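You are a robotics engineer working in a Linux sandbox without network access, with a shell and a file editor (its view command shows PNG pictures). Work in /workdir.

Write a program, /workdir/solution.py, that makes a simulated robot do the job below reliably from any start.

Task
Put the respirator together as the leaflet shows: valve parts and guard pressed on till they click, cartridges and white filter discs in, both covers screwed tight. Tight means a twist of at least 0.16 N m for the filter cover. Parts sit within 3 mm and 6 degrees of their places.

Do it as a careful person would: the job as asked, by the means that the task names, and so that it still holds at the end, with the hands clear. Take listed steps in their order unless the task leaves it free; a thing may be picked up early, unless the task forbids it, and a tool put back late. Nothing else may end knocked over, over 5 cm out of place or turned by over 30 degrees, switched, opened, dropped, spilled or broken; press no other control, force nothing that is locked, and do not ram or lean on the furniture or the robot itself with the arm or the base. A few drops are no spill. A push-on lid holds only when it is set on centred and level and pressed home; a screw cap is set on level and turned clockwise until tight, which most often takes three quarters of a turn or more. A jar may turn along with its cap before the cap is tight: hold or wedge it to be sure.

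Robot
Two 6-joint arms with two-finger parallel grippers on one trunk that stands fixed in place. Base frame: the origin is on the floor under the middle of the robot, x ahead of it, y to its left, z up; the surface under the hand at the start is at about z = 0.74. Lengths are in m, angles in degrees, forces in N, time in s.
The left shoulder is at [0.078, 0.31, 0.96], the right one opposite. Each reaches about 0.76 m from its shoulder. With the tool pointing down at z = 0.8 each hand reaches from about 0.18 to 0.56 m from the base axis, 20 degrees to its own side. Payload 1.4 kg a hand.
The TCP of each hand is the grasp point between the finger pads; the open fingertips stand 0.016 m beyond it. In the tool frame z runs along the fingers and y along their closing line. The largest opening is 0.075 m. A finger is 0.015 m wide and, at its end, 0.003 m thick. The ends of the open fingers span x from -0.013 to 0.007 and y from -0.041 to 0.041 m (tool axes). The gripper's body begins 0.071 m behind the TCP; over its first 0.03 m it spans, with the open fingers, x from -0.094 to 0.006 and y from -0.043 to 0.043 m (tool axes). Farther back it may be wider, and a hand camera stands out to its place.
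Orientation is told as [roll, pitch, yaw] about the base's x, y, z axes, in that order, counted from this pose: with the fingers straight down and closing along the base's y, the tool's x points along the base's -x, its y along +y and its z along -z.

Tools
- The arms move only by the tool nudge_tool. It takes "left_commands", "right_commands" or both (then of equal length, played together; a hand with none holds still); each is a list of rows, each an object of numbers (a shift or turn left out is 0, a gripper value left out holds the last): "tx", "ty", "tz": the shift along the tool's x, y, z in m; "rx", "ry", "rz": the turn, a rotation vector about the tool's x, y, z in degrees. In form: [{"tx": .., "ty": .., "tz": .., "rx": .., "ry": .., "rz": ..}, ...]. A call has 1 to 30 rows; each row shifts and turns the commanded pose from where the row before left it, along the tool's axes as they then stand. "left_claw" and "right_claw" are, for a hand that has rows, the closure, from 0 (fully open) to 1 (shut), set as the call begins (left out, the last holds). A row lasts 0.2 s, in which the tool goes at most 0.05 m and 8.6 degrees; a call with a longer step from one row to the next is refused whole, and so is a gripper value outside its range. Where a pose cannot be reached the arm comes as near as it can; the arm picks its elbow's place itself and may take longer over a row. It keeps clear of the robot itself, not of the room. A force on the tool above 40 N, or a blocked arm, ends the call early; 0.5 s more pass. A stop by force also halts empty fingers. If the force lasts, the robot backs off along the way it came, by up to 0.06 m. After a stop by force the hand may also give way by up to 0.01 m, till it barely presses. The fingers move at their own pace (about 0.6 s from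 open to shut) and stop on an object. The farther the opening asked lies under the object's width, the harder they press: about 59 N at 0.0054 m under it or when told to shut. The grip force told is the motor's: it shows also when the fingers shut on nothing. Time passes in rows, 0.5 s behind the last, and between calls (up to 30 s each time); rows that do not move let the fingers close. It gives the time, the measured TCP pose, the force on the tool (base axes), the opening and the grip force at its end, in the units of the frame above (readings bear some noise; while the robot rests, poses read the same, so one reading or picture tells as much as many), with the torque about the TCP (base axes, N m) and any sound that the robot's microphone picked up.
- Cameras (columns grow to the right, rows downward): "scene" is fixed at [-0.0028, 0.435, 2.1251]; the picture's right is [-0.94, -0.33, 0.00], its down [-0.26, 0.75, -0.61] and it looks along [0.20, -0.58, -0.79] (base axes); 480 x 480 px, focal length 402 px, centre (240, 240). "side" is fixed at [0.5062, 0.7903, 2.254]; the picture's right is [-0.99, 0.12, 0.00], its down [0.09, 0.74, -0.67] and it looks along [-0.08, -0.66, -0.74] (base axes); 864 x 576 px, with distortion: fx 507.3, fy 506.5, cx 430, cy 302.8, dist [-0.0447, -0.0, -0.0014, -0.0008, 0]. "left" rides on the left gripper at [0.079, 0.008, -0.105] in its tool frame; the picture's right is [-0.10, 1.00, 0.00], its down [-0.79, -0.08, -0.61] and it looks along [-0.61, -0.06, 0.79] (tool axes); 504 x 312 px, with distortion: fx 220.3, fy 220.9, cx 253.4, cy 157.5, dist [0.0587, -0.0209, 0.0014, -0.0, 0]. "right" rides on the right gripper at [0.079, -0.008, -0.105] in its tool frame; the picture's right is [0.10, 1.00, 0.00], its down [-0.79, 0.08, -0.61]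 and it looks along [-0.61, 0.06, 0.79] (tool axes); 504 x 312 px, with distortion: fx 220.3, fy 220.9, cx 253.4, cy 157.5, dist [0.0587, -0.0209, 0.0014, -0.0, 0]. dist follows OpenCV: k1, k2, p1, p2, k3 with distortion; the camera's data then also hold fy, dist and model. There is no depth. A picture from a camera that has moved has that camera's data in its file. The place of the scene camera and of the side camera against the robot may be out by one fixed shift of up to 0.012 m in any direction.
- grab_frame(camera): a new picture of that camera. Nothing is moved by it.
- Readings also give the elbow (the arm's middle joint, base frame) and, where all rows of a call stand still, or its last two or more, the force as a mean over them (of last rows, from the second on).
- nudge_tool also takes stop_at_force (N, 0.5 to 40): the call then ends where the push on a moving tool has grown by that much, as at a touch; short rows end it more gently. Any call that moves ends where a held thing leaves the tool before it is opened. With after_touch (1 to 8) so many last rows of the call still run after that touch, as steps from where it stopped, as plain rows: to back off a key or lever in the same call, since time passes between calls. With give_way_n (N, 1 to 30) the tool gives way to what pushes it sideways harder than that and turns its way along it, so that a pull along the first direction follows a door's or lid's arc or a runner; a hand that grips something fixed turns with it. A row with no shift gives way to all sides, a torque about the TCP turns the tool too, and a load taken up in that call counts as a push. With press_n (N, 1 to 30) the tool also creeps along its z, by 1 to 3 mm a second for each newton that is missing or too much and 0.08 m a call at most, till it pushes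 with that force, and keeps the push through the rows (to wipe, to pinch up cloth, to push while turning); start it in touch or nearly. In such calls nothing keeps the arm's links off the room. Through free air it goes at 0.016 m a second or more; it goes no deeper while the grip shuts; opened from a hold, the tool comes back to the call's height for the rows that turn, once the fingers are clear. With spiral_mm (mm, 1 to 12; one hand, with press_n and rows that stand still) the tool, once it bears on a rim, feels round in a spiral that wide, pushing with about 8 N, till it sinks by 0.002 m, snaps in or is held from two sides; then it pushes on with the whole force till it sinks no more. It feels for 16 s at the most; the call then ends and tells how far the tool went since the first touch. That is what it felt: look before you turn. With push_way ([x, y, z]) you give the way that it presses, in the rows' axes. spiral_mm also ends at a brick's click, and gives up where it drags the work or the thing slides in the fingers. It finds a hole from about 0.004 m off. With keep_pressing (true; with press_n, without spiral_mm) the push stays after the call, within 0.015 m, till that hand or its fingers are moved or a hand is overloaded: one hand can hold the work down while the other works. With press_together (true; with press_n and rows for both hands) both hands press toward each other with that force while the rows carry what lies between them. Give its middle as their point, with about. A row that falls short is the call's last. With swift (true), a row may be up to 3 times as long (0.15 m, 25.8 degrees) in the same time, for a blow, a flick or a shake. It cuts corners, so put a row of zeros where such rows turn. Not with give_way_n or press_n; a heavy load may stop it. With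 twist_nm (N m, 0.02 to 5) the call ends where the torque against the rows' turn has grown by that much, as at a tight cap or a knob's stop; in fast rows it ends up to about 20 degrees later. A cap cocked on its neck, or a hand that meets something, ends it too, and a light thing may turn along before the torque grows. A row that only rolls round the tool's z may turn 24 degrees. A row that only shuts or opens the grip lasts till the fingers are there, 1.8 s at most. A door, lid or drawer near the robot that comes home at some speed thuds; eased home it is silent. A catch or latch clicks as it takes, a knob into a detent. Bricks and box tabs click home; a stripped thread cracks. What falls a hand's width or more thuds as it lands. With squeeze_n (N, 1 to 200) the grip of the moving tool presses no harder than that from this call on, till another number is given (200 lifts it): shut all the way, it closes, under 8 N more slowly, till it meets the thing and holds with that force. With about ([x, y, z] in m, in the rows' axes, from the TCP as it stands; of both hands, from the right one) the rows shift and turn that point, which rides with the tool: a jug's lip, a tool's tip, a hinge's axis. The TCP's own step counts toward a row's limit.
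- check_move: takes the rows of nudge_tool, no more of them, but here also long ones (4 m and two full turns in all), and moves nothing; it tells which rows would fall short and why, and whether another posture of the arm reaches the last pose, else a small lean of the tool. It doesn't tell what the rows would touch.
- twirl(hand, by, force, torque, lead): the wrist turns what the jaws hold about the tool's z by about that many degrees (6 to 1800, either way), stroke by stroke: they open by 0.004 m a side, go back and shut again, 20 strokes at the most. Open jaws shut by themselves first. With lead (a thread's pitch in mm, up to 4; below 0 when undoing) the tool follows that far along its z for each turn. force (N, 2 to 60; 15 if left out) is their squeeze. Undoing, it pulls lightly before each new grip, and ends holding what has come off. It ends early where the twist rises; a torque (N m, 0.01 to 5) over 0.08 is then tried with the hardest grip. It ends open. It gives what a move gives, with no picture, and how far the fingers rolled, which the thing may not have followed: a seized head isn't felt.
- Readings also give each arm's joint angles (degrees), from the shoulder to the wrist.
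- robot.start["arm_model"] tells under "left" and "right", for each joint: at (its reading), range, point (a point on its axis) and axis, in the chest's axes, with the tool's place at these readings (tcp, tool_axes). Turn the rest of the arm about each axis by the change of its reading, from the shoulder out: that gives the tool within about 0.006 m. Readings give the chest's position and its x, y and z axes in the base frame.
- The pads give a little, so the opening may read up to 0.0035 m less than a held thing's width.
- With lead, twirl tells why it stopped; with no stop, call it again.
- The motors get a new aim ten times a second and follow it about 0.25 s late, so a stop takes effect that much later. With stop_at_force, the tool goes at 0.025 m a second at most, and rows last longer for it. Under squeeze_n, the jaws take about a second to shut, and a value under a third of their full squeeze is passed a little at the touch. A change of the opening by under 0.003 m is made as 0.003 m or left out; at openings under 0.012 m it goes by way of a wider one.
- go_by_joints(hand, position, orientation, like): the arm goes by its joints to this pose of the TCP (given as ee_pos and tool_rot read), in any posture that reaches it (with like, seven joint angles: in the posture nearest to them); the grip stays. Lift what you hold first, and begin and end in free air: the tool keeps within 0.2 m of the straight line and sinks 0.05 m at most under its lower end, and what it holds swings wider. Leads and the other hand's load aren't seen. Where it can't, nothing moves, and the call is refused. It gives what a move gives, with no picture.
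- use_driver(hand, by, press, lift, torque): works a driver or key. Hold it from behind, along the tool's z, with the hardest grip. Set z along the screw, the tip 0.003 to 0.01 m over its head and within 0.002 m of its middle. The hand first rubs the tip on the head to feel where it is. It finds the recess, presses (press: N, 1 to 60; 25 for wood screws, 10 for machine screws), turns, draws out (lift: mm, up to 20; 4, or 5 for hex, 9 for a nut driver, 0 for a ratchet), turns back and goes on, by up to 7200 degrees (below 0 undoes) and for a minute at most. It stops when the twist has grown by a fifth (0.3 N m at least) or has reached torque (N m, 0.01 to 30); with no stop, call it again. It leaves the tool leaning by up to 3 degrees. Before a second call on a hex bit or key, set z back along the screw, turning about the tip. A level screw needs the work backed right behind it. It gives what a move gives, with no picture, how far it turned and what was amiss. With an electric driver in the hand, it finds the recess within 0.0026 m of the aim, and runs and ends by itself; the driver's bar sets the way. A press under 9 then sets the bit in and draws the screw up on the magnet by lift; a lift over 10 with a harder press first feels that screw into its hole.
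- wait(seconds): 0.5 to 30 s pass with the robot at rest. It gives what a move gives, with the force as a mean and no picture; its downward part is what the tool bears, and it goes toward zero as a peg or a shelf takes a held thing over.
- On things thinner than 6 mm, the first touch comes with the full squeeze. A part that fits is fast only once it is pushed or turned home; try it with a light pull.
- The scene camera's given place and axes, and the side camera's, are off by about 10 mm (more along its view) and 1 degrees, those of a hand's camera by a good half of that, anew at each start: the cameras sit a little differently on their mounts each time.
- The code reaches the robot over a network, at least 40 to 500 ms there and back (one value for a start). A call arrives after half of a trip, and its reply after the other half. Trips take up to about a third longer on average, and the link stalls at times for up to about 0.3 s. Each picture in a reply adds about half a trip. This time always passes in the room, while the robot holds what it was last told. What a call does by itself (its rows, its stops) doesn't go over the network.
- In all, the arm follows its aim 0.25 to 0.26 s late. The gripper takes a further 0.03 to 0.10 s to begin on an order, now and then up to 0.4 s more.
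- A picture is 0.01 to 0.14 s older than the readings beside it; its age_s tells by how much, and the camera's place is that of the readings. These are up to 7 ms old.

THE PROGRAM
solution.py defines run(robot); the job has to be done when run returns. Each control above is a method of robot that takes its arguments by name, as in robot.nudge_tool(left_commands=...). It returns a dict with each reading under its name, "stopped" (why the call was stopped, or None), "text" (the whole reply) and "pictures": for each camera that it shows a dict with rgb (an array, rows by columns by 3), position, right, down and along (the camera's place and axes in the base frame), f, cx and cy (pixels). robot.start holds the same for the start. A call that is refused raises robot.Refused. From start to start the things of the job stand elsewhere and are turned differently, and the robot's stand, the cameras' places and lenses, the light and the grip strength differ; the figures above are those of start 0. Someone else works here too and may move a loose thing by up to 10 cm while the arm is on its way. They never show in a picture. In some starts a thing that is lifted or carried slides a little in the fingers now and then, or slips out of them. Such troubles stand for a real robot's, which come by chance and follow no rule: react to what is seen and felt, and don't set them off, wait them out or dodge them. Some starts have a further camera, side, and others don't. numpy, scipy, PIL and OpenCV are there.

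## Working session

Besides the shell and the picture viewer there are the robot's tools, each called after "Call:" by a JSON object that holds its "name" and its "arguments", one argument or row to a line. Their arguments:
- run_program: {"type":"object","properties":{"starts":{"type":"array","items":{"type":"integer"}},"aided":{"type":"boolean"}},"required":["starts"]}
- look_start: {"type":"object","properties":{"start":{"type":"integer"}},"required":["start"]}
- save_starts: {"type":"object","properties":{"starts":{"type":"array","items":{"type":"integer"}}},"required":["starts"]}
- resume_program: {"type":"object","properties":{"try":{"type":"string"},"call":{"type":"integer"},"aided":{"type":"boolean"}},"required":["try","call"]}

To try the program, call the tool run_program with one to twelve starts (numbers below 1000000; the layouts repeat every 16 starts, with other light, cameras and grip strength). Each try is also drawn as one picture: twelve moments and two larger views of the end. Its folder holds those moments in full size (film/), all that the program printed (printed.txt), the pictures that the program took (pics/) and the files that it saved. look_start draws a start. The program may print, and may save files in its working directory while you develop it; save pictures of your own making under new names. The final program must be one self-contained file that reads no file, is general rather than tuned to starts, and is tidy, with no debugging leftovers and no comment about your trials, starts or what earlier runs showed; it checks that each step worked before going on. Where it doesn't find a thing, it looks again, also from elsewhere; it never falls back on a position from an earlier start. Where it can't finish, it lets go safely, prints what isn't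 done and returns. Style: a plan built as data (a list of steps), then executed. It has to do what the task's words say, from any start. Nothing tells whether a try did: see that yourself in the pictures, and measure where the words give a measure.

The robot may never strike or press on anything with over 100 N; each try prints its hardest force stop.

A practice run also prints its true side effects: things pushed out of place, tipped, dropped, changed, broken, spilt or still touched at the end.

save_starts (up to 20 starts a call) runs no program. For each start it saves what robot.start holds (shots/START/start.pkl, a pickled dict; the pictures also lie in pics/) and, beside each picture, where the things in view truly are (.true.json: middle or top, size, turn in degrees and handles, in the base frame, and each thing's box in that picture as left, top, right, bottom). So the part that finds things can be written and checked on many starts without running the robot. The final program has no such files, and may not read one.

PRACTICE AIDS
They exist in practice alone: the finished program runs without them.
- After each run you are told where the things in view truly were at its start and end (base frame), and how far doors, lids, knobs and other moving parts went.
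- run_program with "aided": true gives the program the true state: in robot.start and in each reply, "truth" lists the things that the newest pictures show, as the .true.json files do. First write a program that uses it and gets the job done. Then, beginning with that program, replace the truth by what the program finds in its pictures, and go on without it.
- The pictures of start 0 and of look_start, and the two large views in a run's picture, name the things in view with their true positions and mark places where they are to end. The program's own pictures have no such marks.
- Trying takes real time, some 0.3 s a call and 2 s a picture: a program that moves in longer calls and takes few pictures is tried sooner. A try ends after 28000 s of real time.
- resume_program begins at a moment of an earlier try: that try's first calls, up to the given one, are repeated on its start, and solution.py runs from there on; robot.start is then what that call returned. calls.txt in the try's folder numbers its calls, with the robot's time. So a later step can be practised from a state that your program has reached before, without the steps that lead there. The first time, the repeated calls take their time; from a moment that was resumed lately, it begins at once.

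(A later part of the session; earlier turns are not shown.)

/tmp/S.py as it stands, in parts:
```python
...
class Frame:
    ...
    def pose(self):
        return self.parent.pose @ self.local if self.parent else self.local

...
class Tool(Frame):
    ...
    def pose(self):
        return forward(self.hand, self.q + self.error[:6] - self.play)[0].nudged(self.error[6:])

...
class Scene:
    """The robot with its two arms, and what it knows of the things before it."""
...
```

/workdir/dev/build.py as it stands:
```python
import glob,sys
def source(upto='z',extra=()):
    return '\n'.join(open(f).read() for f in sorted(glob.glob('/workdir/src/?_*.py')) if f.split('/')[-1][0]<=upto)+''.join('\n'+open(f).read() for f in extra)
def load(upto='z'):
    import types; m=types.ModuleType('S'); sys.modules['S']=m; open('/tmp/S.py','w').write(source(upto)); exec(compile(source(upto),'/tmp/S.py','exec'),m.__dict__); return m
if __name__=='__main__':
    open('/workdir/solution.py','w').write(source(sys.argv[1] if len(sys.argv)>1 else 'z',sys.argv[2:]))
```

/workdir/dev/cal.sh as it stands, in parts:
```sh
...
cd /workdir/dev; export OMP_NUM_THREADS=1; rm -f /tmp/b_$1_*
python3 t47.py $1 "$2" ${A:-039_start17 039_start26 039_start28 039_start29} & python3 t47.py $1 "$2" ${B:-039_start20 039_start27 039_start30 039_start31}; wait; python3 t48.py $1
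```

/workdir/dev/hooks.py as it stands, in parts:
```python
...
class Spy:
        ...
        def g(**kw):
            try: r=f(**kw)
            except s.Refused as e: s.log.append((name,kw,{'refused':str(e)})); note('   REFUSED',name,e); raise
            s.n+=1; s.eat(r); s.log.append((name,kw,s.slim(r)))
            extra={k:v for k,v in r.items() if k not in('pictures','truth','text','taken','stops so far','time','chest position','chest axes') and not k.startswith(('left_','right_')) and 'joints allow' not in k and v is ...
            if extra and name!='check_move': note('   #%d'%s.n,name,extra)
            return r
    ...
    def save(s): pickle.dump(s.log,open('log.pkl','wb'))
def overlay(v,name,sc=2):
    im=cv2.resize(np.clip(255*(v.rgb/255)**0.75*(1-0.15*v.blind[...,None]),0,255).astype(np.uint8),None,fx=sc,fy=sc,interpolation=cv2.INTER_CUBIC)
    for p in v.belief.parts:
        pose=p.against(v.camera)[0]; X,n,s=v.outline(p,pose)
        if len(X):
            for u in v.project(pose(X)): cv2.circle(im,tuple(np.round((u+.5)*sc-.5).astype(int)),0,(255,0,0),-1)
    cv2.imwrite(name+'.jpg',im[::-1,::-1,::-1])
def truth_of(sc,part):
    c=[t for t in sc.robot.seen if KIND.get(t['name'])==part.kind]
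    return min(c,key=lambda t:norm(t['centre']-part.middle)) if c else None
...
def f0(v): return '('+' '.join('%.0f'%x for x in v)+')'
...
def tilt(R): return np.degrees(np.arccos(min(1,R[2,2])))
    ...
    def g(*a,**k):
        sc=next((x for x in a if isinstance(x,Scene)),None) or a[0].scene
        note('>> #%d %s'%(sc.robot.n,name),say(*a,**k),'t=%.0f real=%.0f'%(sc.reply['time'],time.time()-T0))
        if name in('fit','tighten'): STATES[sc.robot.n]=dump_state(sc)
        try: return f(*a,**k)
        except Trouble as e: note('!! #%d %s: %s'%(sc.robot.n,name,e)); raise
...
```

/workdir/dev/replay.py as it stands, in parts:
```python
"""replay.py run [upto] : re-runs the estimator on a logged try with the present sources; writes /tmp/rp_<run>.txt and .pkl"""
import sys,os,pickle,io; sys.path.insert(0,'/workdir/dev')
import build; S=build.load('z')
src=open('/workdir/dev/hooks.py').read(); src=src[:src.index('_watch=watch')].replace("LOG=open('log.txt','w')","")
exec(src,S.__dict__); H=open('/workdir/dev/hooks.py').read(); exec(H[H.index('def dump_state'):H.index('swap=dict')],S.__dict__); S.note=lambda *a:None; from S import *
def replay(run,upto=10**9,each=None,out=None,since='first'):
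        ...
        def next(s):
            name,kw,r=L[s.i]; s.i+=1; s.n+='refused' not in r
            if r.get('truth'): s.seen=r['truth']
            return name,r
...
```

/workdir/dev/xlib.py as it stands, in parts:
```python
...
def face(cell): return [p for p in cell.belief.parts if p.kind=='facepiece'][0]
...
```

```bash
cd /workdir/dev; cat > /tmp/q3.py <<'E'
import sys; sys.path.insert(0,'/workdir/dev')
from replay import *
import io
o=io.StringIO(); sc=replay('039_start27',200,None,o); L=o.getvalue().splitlines()
print('\n'.join(l[:150] for l in L if 'search' in l or 'guar' in l))
E
OMP_NUM_THREADS=1 python3 /tmp/q3.py | head -30; grep search ../runs/039_start27/log.txt | head -16 | tail -5
```

```text
#5 search fa0/0 co1/0 co0/0 ca0/0 ca0/0 wh0/0 wh0/0 bl1/0 bl0/0 or0/0 gu0/0 se0/0
#7 search fa0/0 co2/0 co0/0 ca1/0 ca0/0 wh1/0 wh0/0 bl2/0 bl0/0 or1/0 gu1/0 se1/0
#9 search fa1/0 co3/0 co1/0 ca2/0 ca0/0 wh2/0 wh0/0 bl3/0 bl1/0 or2/0 gu2/0 se2/0
#11 search fa2/0 co4/0 co1/0 ca2/0 ca1/0 wh2/0 wh0/0 bl3/0 bl1/0 or2/0 gu2/0 se2/0
#13 search fa2/0 co5/0 co1/0 ca2/0 ca2/0 wh2/0 wh0/0 bl3/0 bl1/0 or2/0 gu2/0 se2/0
#15 search fa2/0 co6/0 co1/0 ca2/0 ca3/0 wh3/0 wh0/0 bl4/0 bl1/0 or2/0 gu2/0 se2/0
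#18 search fa3/0 co7/0 co2/0 ca3/0 ca4/0 wh4/0 wh1/0 bl5/0 bl2/0 or3/0 gu2/0 se3/0
#20 search fa4/0 co8/0 co3/0 ca4/0 ca5/0 wh5/0 wh2/0 bl5/0 bl3/0 or4/0 gu3/0 se4/0
#22 search fa5/0 co9/0 co3/0 ca5/0 ca6/0 wh6/0 wh2/0 bl6/0 bl3/0 or5/0 gu4/0 se5/0
#24 search fa6/0 co10/0 co3/0 ca5/0 ca7/0 wh6/0 wh2/0 bl7/0 bl3/0 or5/0 gu4/0 se5/0
#26 search fa7/0 co10/0 co4/0 ca5/0 ca7/0 wh6/0 wh2/0 bl7/0 bl3/0 or5/0 gu4/0 se5/0
#28 search fa8/0 co10/0 co5/0 ca6/0 ca8/0 wh6/0 wh3/0 bl7/0 bl4/0 or5/0 gu4/0 se5/0
#160 take r guar on(3.8 5.2 18.1) t12.3 true(54.1 -90.9 -0.0) t0 s-,-
#162 take r guar on(4.0 5.3 18.2) t12.3 true(54.1 -90.9 -0.0) t0 s-,-
#164 take r guar on(3.9 5.3 18.2) t12.3 true(54.1 -90.9 -0.0) t0 s-,-
#166 take_aim r guar on(4.0 5.3 18.2) t12.3 true(54.1 -90.9 -0.0) t0 s-,-
#168 take_aim r guar on(4.0 5.3 18.2) t12.3 true(54.1 -90.9 -0.0) t0 s-,-
#175 come_round r guar on(4.0 5.3 18.2) t12.3 true(54.1 -90.9 -0.0) t0 s-,-
#177 take r guar on(4.0 5.3 18.2) t12.3 true(54.1 -91.9 -0.0) t0 s-,-
#179 take r guar on(4.0 5.0 75.9) t12.3 true(54.1 -90.9 57.0) t0 s35!,35!,35!
#182 lower_in r face(460 -96 786) t1 y-93 err(5 5 -1) t0 y-94 s61,60! | guar(507 -48 907) t12 err(105 51 17) t1 s24!,24!,34!
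#184 lower_in r face(461 -96 786) t1 y-93 err(6 5 -1) t0 y-94 s64,67! | guar(509 -46 876) t12 err(105 52 16) t1 s30!,30!,46!
#186 lower_in r face(461 -96 786) t1 y-93 err(6 5 -1) t0 y-94 s56,56! | guar(515 -63 856) t8 err(111 35 9) t1 s10!,10!,83
#189 lower_in r face(461 -96 787) t1 y-93 err(6 5 -0) t0 y-94 s53,56! | guar(520 -60 851) t6 err(117 38 8) t1 s52!,52!,86
#191 descend r face(461 -96 787) t1 y-93 err(6 5 -0) t0 y-94 s57,56! | guar(522 -59 849) t10 err(119 38 13) t2 s47!,47!,77
#194 descend r face(461 -96 787) t1 y-93 err(6 5 -0) t0 y-94 s54,56! | guar(523 -59 847) t12 err(120 38 15) t2 s42!,42!,77
#196 take_aim r face(461 -96 787) t1 y-93 err(6 5 -0) t0 y-94 s61,58! | guar(523 -58 846) t13 err(119 38 16) t2 s83
#24 search r fa6/0 co10/0 co3/0 ca5/0 ca7/0 wh6/0 wh2/0 bl6/0 bl3/0 or5/0 gu4/0 se5/0
#26 search r fa7/0 co10/0 co4/0 ca5/0 ca7/0 wh6/0 wh2/0 bl6/0 bl3/0 or5/0 gu4/0 se5/0
#28 search r fa8/0 co10/0 co5/0 ca6/0 ca8/0 wh6/0 wh3/0 bl6/0 bl4/0 or5/0 gu4/0 se5/0
#219 search r fa55/0 co51/0 co7/0 ca16/0 ca21/0 wh57/0 wh4/0 bl48/0 bl5/0
#1067 search r fa240/0
```

```bash
cd /workdir/dev; cat > /tmp/q3.py <<'E'
import sys; sys.path.insert(0,'/workdir/dev')
from replay import *
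import S
H=open('/workdir/dev/hooks.py').read(); exec(H[H.index('def overlay'):H.index('def truth_of')])
lk=S.Scene.look
def look(sc,arm,search=False):
    r=lk(sc,arm,search); g=next(p for p in sc.parts if p.kind=='guard')
    if g.seen and r[g] is not None: print(sc.robot.n,g.seen,g.missed,f0(g.pose.t*1000),'t%.0f'%tilt(g.pose.R),r[g],np.mean(sc.view.found.get(g,-1)).round(2),'face',f0(sc.face.pose.t*1000),'true',truth_of(sc,g) and truth_of(sc,g)['centre'])
    if sc.robot.n in(7,): overlay(sc.view,'/tmp/m',2)
    return r
S.Scene.look=look
replay(sys.argv[1],160)
E
OMP_NUM_THREADS=1 python3 /tmp/q3.py 039_start27 | head -20; OMP_NUM_THREADS=1 python3 /tmp/q3.py 039_start31 | head
```

```text
7 1 0 (420 -124 747) t6 True 0.9 face (0 0 0) true [0.309, -0.145, 0.765]
9 2 0 (399 -118 763) t14 True 0.83 face (444 -113 748) true [0.309, -0.145, 0.765]
20 3 0 (414 -99 767) t13 True 0.73 face (462 -95 748) true [0.309, -0.145, 0.765]
22 4 0 (415 -98 767) t13 True 0.94 face (462 -94 748) true [0.309, -0.145, 0.765]
33 5 0 (413 -97 767) t12 True 0.57 face (461 -95 747) true [0.309, -0.145, 0.765]
51 6 0 (413 -97 767) t12 True 0.57 face (461 -95 747) true [0.309, -0.145, 0.765]
54 7 0 (413 -97 767) t12 True 0.85 face (461 -95 747) true [0.309, -0.145, 0.765]
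56 8 0 (413 -97 767) t12 True 0.64 face (461 -95 747) true [0.309, -0.145, 0.765]
9 1 0 (548 -129 744) t7 True 0.94 face (0 0 0) true [0.452, -0.172, 0.765]
11 2 0 (541 -126 759) t9 True 0.64 face (581 -118 748) true [0.452, -0.172, 0.765]
64 2 1 (538 -113 762) t10 False 0.0 face (583 -109 797) true [0.452, -0.172, 0.765]
68 2 2 (538 -113 762) t10 False 0.11 face (569 -182 766) true [0.452, -0.172, 0.765]
83 2 3 (538 -113 762) t10 False 0.12 face (567 -181 748) true [0.452, -0.172, 0.765]
86 2 4 (538 -112 762) t10 False 0.46 face (566 -180 748) true [0.452, -0.172, 0.765]
88 2 5 (538 -112 762) t10 False 0.2 face (566 -180 748) true [0.452, -0.172, 0.765]
107 2 6 (538 -112 762) t10 False 0.35 face (566 -180 748) true [0.452, -0.172, 0.765]
110 2 7 (538 -113 762) t10 False 0.33 face (566 -180 748) true [0.452, -0.172, 0.765]
112 2 8 (538 -113 762) t10 False 0.24 face (566 -180 748) true [0.452, -0.172, 0.765]
```

View /tmp/m.jpg

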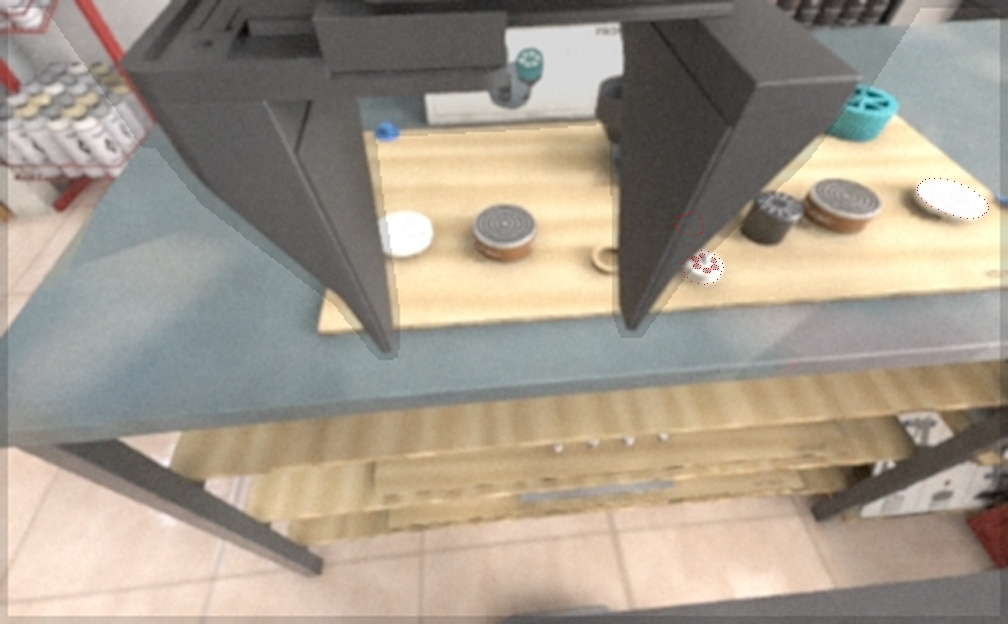

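```bash
cd /workdir && ls && wc -l src/* && ls dev | tr '\n' ' ' && ls runs | tail -15
```

```text
dev
pics
runs
shots
solution.py
src
start0
  146 src/a_geom.py
  159 src/b_shapes.py
  193 src/c_filter.py
  216 src/d_sight.py
  115 src/e_find.py
  194 src/f_move.py
  187 src/g_scene.py
  232 src/h_plan.py
  472 src/i_job.py
 1914 total
D.pkl a.png an1.py an2.py ba.py ba1.py ba2.pkl ba2.py bias.py bl.py build.py cal.py cal.sh cam0.py contr.py contr2.py crop.py dl.py dump.py e0.png e1.png e2.png e3.png e4.png e5.png ed.py fg.py fing.pkl fing.py fing2.py hooks.py ikv.py ikv2.py ikv3.py ikv4.py ikv5.py ikv6.py jq.py kfit.py kin.py kin0.py lag.py lg.sh lib0.py m1.py m_left.png m_right.png mk.py mont.py mv.py ov.py p_ik.py rel.py replay.py res.py show.py slips.py t.py t19.py t23.py t31.py t32.py t36.py t37.py t38.py t39.py t40.py t41.py t42.py t43.py t44.py t45.py t46.py t47.py t48.py t_det.py t_det2.py t_ekf.py t_face.py t_plan.py t_reach.py t_ring.py t_str.py t_sur.py tg.sh v1.py v2.py v3.py v4.py wh.py wh2.py x1.py x2.py x3.py x_far.py x_hop.py x_play.py x_snap.py xlib.py zoom1.py 037_start23
038_start23
039_start17
039_start20
039_start24
039_start25
039_start26
039_start27
039_start28
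039_start29
039_start30
039_start31
040_start24
041_start24
042_start24
```

```bash
cd /workdir && cat src/a_geom.py src/b_shapes.py
```

```text
"""Puts the respirator together as its leaflet shows.

The hand cameras find the parts by colour and pattern and measure them by fitting
their outlines. One Kalman filter holds the parts' poses together with the errors of
the arms and cameras, so each picture also tells where the fingers truly are.
The job is the list PLAN at the end of this file; run() works through it.
"""
from collections import namedtuple
from itertools import product

import cv2
import numpy as np
from scipy.ndimage import gaussian_filter1d
from scipy.spatial import cKDTree
from scipy.spatial.transform import Rotation

MM = 0.001
DEG = np.pi / 180
UP = np.array([0.0, 0.0, 1.0])
HANDS = ("left", "right")
SIDE = {"left": 1, "right": -1}
OTHER = {"left": "right", "right": "left"}


# ---------------------------------------------------------------- poses

def norm(v):
    return float(np.linalg.norm(v))


def skew(v):
    return np.array([[0, -v[2], v[1]], [v[2], 0, -v[0]], [-v[1], v[0], 0]])


def rot(v):
    """The rotation matrix of a rotation vector."""
    angle = norm(v)
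    if angle < 1e-12:
        return np.eye(3)
    k = skew(np.asarray(v) / angle)
    return np.eye(3) + np.sin(angle) * k + (1 - np.cos(angle)) * k @ k


def rotvec(matrix):
    return Rotation.from_matrix(matrix).as_rotvec()


def turn_onto(a, b):
    """The least rotation that takes the unit vector a to the unit vector b."""
    axis = np.cross(a, b)
    return rot(axis / max(norm(axis), 1e-12) * np.arctan2(norm(axis), a @ b))


class Pose:
    """A rigid motion: a rotation R, then a shift t."""

    def __init__(self, t=(0, 0, 0), R=None):
        self.t = np.array(t, float)
        self.R = np.eye(3) if R is None else R

    def __matmul__(self, other):
        return Pose(self.t + self.R @ other.t, self.R @ other.R)

    def __call__(self, points):
        return np.asarray(points) @ self.R.T + self.t

    def inv(self):
        return Pose(-self.R.T @ self.t, self.R.T)

    def shifted(self, shift):
        return Pose(self.t + shift, self.R)

    def nudged(self, step):
        """Shifted by step[:3] and turned about its own origin by step[3:]."""
        return Pose(self.t + step[:3], rot(step[3:]) @ self.R)

    def step_to(self, other):
        return np.r_[other.t - self.t, rotvec(other.R @ self.R.T)]


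POINTING_DOWN = np.diag([-1.0, 1.0, -1.0])


def tool_axes(heading, lean):
    """Fingers down, leaning by 'lean' toward the compass direction 'heading'."""
    return rot(UP * heading) @ rot([0, -lean, 0]) @ POINTING_DOWN


# ---------------------------------------------------------------- the arms' geometry

JOINT_ZERO = np.array([0, 0, 90, 0, 90, 0]) * DEG
JOINT_LOW = np.array([-148, -88, 2, -88, 2, -118]) * DEG
JOINT_HIGH = np.array([173, 118, 175, 88, 178, 118]) * DEG
JOINT_POINTS = np.array([[0.06, 0, 0], [0.08, 0, 0], [0.08, 0, 0.264],
                         [0.325, 0, 0.324], [0.399, 0, 0.324], [0.4343, 0, 0.324]])
TCP_AT_ZERO = Pose([0.5653, 0, 0.28], np.array([[0.0, 0, 1], [0, 1, 0], [-1, 0, 0]]))
UPPER_ARM = 0.264
FOREARM = np.hypot(0.245, 0.06)
FOREARM_SLANT = np.arctan2(0.06, 0.245)


def arm_base(hand):
    return np.array([0, 0.3 * SIDE[hand], 0.96])


def forward(hand, q):
    """The tool's pose, its Jacobian and the joints' places at the joint angles q."""
    s = SIDE[hand]
    axes = np.array([[0, 0, -s], [0, 1, 0], [0, 1, 0], [0, 1, 0], [0, 0, s], [-s, 0, 0]], float)
    link = Pose(arm_base(hand))
    points, ways = [], []
    for point, axis, angle in zip(JOINT_POINTS, axes, q - JOINT_ZERO):
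        points.append(link(point))
        ways.append(link.R @ axis)
        turn = rot(axis * angle)
        link = link @ Pose(point - turn @ point, turn)
    tool = link @ TCP_AT_ZERO
    points, ways = np.array(points), np.array(ways)
    return tool, np.vstack([np.cross(ways, tool.t - points).T, ways.T]), points


def inverse(hand, tool):
    """The joint angles (elbow up) for a tool pose, and how much stretch the arm has left."""
    s = SIDE[hand]
    flange = tool @ TCP_AT_ZERO.inv()
    wrist = flange(JOINT_POINTS[4]) - arm_base(hand) - JOINT_POINTS[0]
    azimuth = np.arctan2(wrist[1], wrist[0])
    axes = rot(-UP * azimuth) @ flange.R
    pitch = np.arctan2(-axes[2, 0], axes[0, 0])
    swing = np.arcsin(np.clip(axes[1, 0], -1, 1))
    roll = np.arctan2(-axes[1, 2], axes[1, 1])
    out = np.hypot(wrist[0], wrist[1]) - 0.02 - 0.074 * np.cos(pitch)
    up = wrist[2] + 0.074 * np.sin(pitch)
    span = np.hypot(out, up)
    bend = np.arccos(np.clip((span ** 2 - UPPER_ARM ** 2 - FOREARM ** 2) / (2 * UPPER_ARM * FOREARM), -1, 1))
    shoulder = np.arctan2(out, up) - np.arctan2(FOREARM * np.sin(bend), UPPER_ARM + FOREARM * np.cos(bend))
    elbow = bend - np.pi / 2 + FOREARM_SLANT
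    q = np.array([-s * azimuth, shoulder, elbow, pitch - shoulder - elbow, s * swing, -s * roll])
    return q + JOINT_ZERO, UPPER_ARM + FOREARM - span


def read_pose(reply, hand):
    turn = Rotation.from_euler("xyz", reply[hand + "_tool_rot"], degrees=True).as_matrix()
    return Pose(reply[hand + "_ee_pos"], turn @ POINTING_DOWN)



# ---------------------------------------------------------------- the things' shapes

TABLE_Z, BOARD_Z, STAND_Z = 0.740, 0.748, 0.7565
BOARD_HALF = np.array([0.15, 0.33])
BOARD_STANDS = (((-0.095, 0.075), 0.021), ((-0.05, 0.265), 0.02), ((-0.05, -0.265), 0.02))   # places and radii
LEAFLET_LEAN = 34 * DEG
BODY_FRONT, BODY_TOP = 0.155, 0.835

# Each stuff with the mix of red, green and blue that falls off at its border.
# Where two stuffs meet, the one listed first tells what to look for.
DARK = (-0.33, -0.33, -0.33)
STUFFS = {"b": (-1, 0, 1),        # blue
          "o": (1, -1, 0),        # orange
          "t": (-1, 0.5, 0.5),    # teal
          "r": DARK,              # the cartridge's rings and the seat's holes
          "c": (0.6, -0.5, -0.6),  # the cartridge's brown band
          "w": (-0.35, 0, 0.95),  # white, and bright metal
          "n": DARK,              # inside the facepiece's tubes
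          "k": DARK,              # black
          "d": (-1, 0, 0.5),      # the facepiece's grey dome
          "x": (0, 0, 0)}         # anything else
ELSE = len(STUFFS) - 1
CONTRAST = np.array(list(STUFFS.values()), np.float32)


class Lathe:
    """A turned solid. Its profile lists (radius, height) in mm, with a stuff for each stretch;
    'rims' are the corners and 'walls' the stretches that show as outlines; 'fine' rims show only from near."""

    def __init__(self, profile, stuffs, rims=(), walls=(), at=(0, 0, 0), stretch=1.0, fine=()):
        self.profile = np.array(profile, float) * MM
        self.stuffs = np.array([list(STUFFS).index(s) for s in stuffs])
        self.rims, self.walls, self.fine = list(rims), walls, list(fine)
        self.at = np.array(at, float) * MM
        self.scale = np.array([1, stretch, 1])
        self.r0, self.z0 = self.profile[:-1].T
        run, rise = np.diff(self.profile, axis=0).T
        self.rise = np.where(rise == 0, 1e-6, rise)
        self.slope = run / self.rise

    def hit(self, eye, rays):
        """How far along each ray it is met first, and the stuff there."""
        c, d = (eye - self.at) / self.scale, rays / self.scale
        radius, growth = self.r0 + self.slope * (c[2] - self.z0), self.slope * d[:, 2:]
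        a = (d[:, :2] ** 2).sum(1, keepdims=True) - growth ** 2
        b = d[:, :2] @ c[:2, None] - radius * growth
        with np.errstate(all="ignore"):
            root = np.sqrt(b ** 2 - a * (c[:2] @ c[:2] - radius ** 2))
            t = np.stack([(-b - root) / a, (root - b) / a])
            share = (c[2] + t * d[:, 2:] - self.z0) / self.rise
            t = np.where((t > 0) & (share >= 0) & (share <= 1), t, np.inf).min(0)
        return t.min(1), self.stuffs[t.argmin(1)]

    def outline(self, eye, spacing):
        """Points on its rims and silhouettes as seen from the eye, with their tangents."""
        points, tangents = [np.zeros((0, 3))], [np.zeros((0, 3))]
        near = spacing < 5 * MM * np.sqrt(abs(eye[2]) / norm(eye))
        for radius, z in self.profile[self.rims + self.fine if near else self.rims]:
            a = np.linspace(0, 2 * np.pi, int(np.clip(2 * np.pi * radius / spacing, 10, 72)), False)
            points.append(np.c_[radius * np.cos(a), radius * np.sin(a), z + 0 * a])
            tangents.append(np.c_[-np.sin(a), np.cos(a), 0 * a])
        c = eye - self.at
        for i in self.walls:
            cosine = (self.r0[i] + self.slope[i] * (c[2] - self.z0[i])) / max(np.hypot(c[0], c[1]), 1e-6)
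            count = int(np.clip(abs(self.rise[i]) / spacing, 1, 12))
            up = (np.arange(count) + 0.5) / count * self.rise[i]
            for side in (1, -1) if abs(cosine) < 1 else ():
                a = np.arctan2(c[1], c[0]) + side * np.arccos(cosine)
                along = np.array([self.slope[i] * np.cos(a), self.slope[i] * np.sin(a), 1])
                points.append([self.r0[i] * np.cos(a), self.r0[i] * np.sin(a), self.z0[i]] + np.outer(up, along))
                tangents.append(np.tile(along, (count, 1)))
        return np.vstack(points) + self.at, np.vstack(tangents)


def valve_disc(radius, stuff):
    return [Lathe([(0, 11.4), (6.3, 11.4), (6.3, 0.8), (radius, 0.8), (radius, 0), (0, 0)], stuff * 5, [1, 3, 4], [1])]


def drum(radius, low, high, stuffs):
    return [Lathe([(0, high), (radius, high), (radius, low), (0, low)], stuffs, [1, 2], [1])]


def mound(radius, height, at, stretch):
    a = np.array([90, 60, 35, 15, 0]) * DEG
    profile = np.c_[radius * np.cos(a), height * np.sin(a)].tolist() + [(radius, -at[2])]
    return Lathe(profile, "ddddd", at=at, stretch=stretch)


CUP_AT = [np.array([48.0, 10.3, 78.0]), np.array([-48.0, 10.3, 78.0])]
PORT_AT = np.array([0, -51.7, 56.6])
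PORT, CUPS = ("port",), ("first cup", "second cup")
SITES = {site: at * [MM, MM, 0] for site, at in zip(PORT + CUPS, [PORT_AT] + CUP_AT)}
RUBBER, KNOB = ("orange", "blue"), 12.6 * MM
RING_RADII = (5, 10, 15, 20, 24.45)
SHAPES = {
    "facepiece": [Lathe([(0, -26), (30.6, -26), (30.6, 0), (31.2, 0), (31.2, -26.2), (27, -26.3), (15, -58)],
                        "nnkkkk", [2, 3, 4], [3], at) for at in CUP_AT]
    + [Lathe([(0, -7), (12.6, -7), (12.6, 0), (16.2, 0), (16.2, -6.4), (19.5, -6.4), (19.5, -25), (19.5, -45)],
             "nnkkkkk", [2, 3, 5], [3, 5], PORT_AT),
       mound(56.4, 35.3, (0, -15.5, 13.5), 0.93), mound(38.4, 56.8, (0, 15.8, 1.6), 1.42)],
    "seat": [Lathe([(0, 22), (2.7, 22), (2.7, 14), (15.1, 14), (15.1, 5), (11.5, 5), (11.5, 0), (0, 0)],
                   "w" * 7, [3, 4, 6], [3, 5])]
    + [Lathe([(0, 14.05), (2.8, 14.05)], "r", [1], at=(8.5 * np.cos(a), 8.5 * np.sin(a), 0))
       for a in np.arange(6) * 60 * DEG],
    "orange": valve_disc(13.5, "o"),
    "guard": drum(19.65, 0, 32.6, "kkk"),
    "blue": valve_disc(15.9, "b"),
    "cartridge": [Lathe([(0, 26)] + [(r + d, 26) for r in RING_RADII for d in (-1, 1)]
                        + [(28.5, 26), (28.9, 24.2), (28.9, 2), (28.9, 0), (0, 0)],
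                        "wr" * 5 + "wwcwx", range(11, 14), [12], fine=range(3, 11))],
    "white": drum(28.2, -0.9, 3.2, "www"),
    "cover": [Lathe([(0, 31.9), (25.4, 31.9), (34.7, 31.9), (34.7, 0), (31.5, 0)], "xttt", [1, 2, 3], [2])],
}
RADIUS = {"facepiece": 0.085, "seat": 0.015, "orange": 0.0135, "guard": 0.02, "blue": 0.016,
          "cartridge": 0.029, "white": 0.0285, "cover": 0.035}
HEIGHT = {"facepiece": 0.078, "seat": 0.022, "orange": 0.012, "guard": 0.034, "blue": 0.012,
          "cartridge": 0.026, "white": 0.006, "cover": 0.033}
# Discs that cover the facepiece seen from above: centre and radius in mm, and whether it stands on them.
FOOTPRINT = [((0, -13, 0), 56, True), ((0, 35, 0), 36, True), (PORT_AT, 20, False)] + [(at, 35, False) for at in CUP_AT]
NAMES = {"facepiece": "facepiece", "seat": "valve seat", "orange": "orange valve disc", "guard": "valve guard",
         "blue": "blue valve disc", "cartridge": "cartridge", "white": "white filter disc", "cover": "filter cover"}

# The right hand's two fingers in mm, with y counted outward from the finger's inner face:
# the edges that its camera sees, and the other corners.
FINGER_EDGES = np.array([
    [[-30.14, 0.25, -13.63], [-7.53, -0.04, 13.23], [3.88, 0.17, 14.04], [5.58, 2.04, 13.04],
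     [4.61, 7.58, -13.64], [4.44, 19.8, -42.6]],
    [[-26.88, 0.38, -10.78], [-6.53, -0.04, 13.73], [5.0, 0.05, 14.33], [5.84, 1.87, 13.45],
     [6.6, 6.54, -14.96], [7.72, 17.55, -43.87]]])
FINGER_BACK = np.array([[-59, 0, -47], [-59, 10, -47], [6, 0, -66], [6, 24, -66], [6, 22, -48], [-59, 0, -66]])


def finger_points(hand, which, opening, corners):
    """Corners of a finger in the tool's frame."""
    points = np.array(corners) * MM + [0, opening / 2, 0]
    return points * [1, (1 - 2 * which) * SIDE[hand], 1]


def box(low, high):
    return np.array([[x, y, z] for x in (low[0], high[0]) for y in (low[1], high[1]) for z in (low[2], high[2])]) * MM


def hand_hulls(hand, opening):
    """Convex lumps that make up a hand, in the tool's frame: fingers, carriage, rail, motor and camera."""
    lumps = []
    for which, edges in enumerate(FINGER_EDGES):
        lumps.append(finger_points(hand, which, opening, np.vstack([edges[:5], [[6, 0, -14]]])))
        lumps.append(finger_points(hand, which, opening, np.vstack([edges[[0, 4, 5]], [[6, 0, -14]], FINGER_BACK])))
    half = opening / 2 / MM + 26
    return lumps + [box((-88, -half, -75), (6, half, -47)), box((-94, -43, -101), (6, 43, -66)),
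                    box((-74, -30, -170), (-14, 30, -101)), box((66, -24, -133), (101, 24, -100))]


def filled(lump, steps=5):
    """Points all over a convex lump."""
    i, j = np.triu_indices(len(lump), 1)
    shares = np.arange(1, steps)[:, None, None] / steps
    return np.vstack([lump, (lump[i] * shares + lump[j] * (1 - shares)).reshape(-1, 3)])
```

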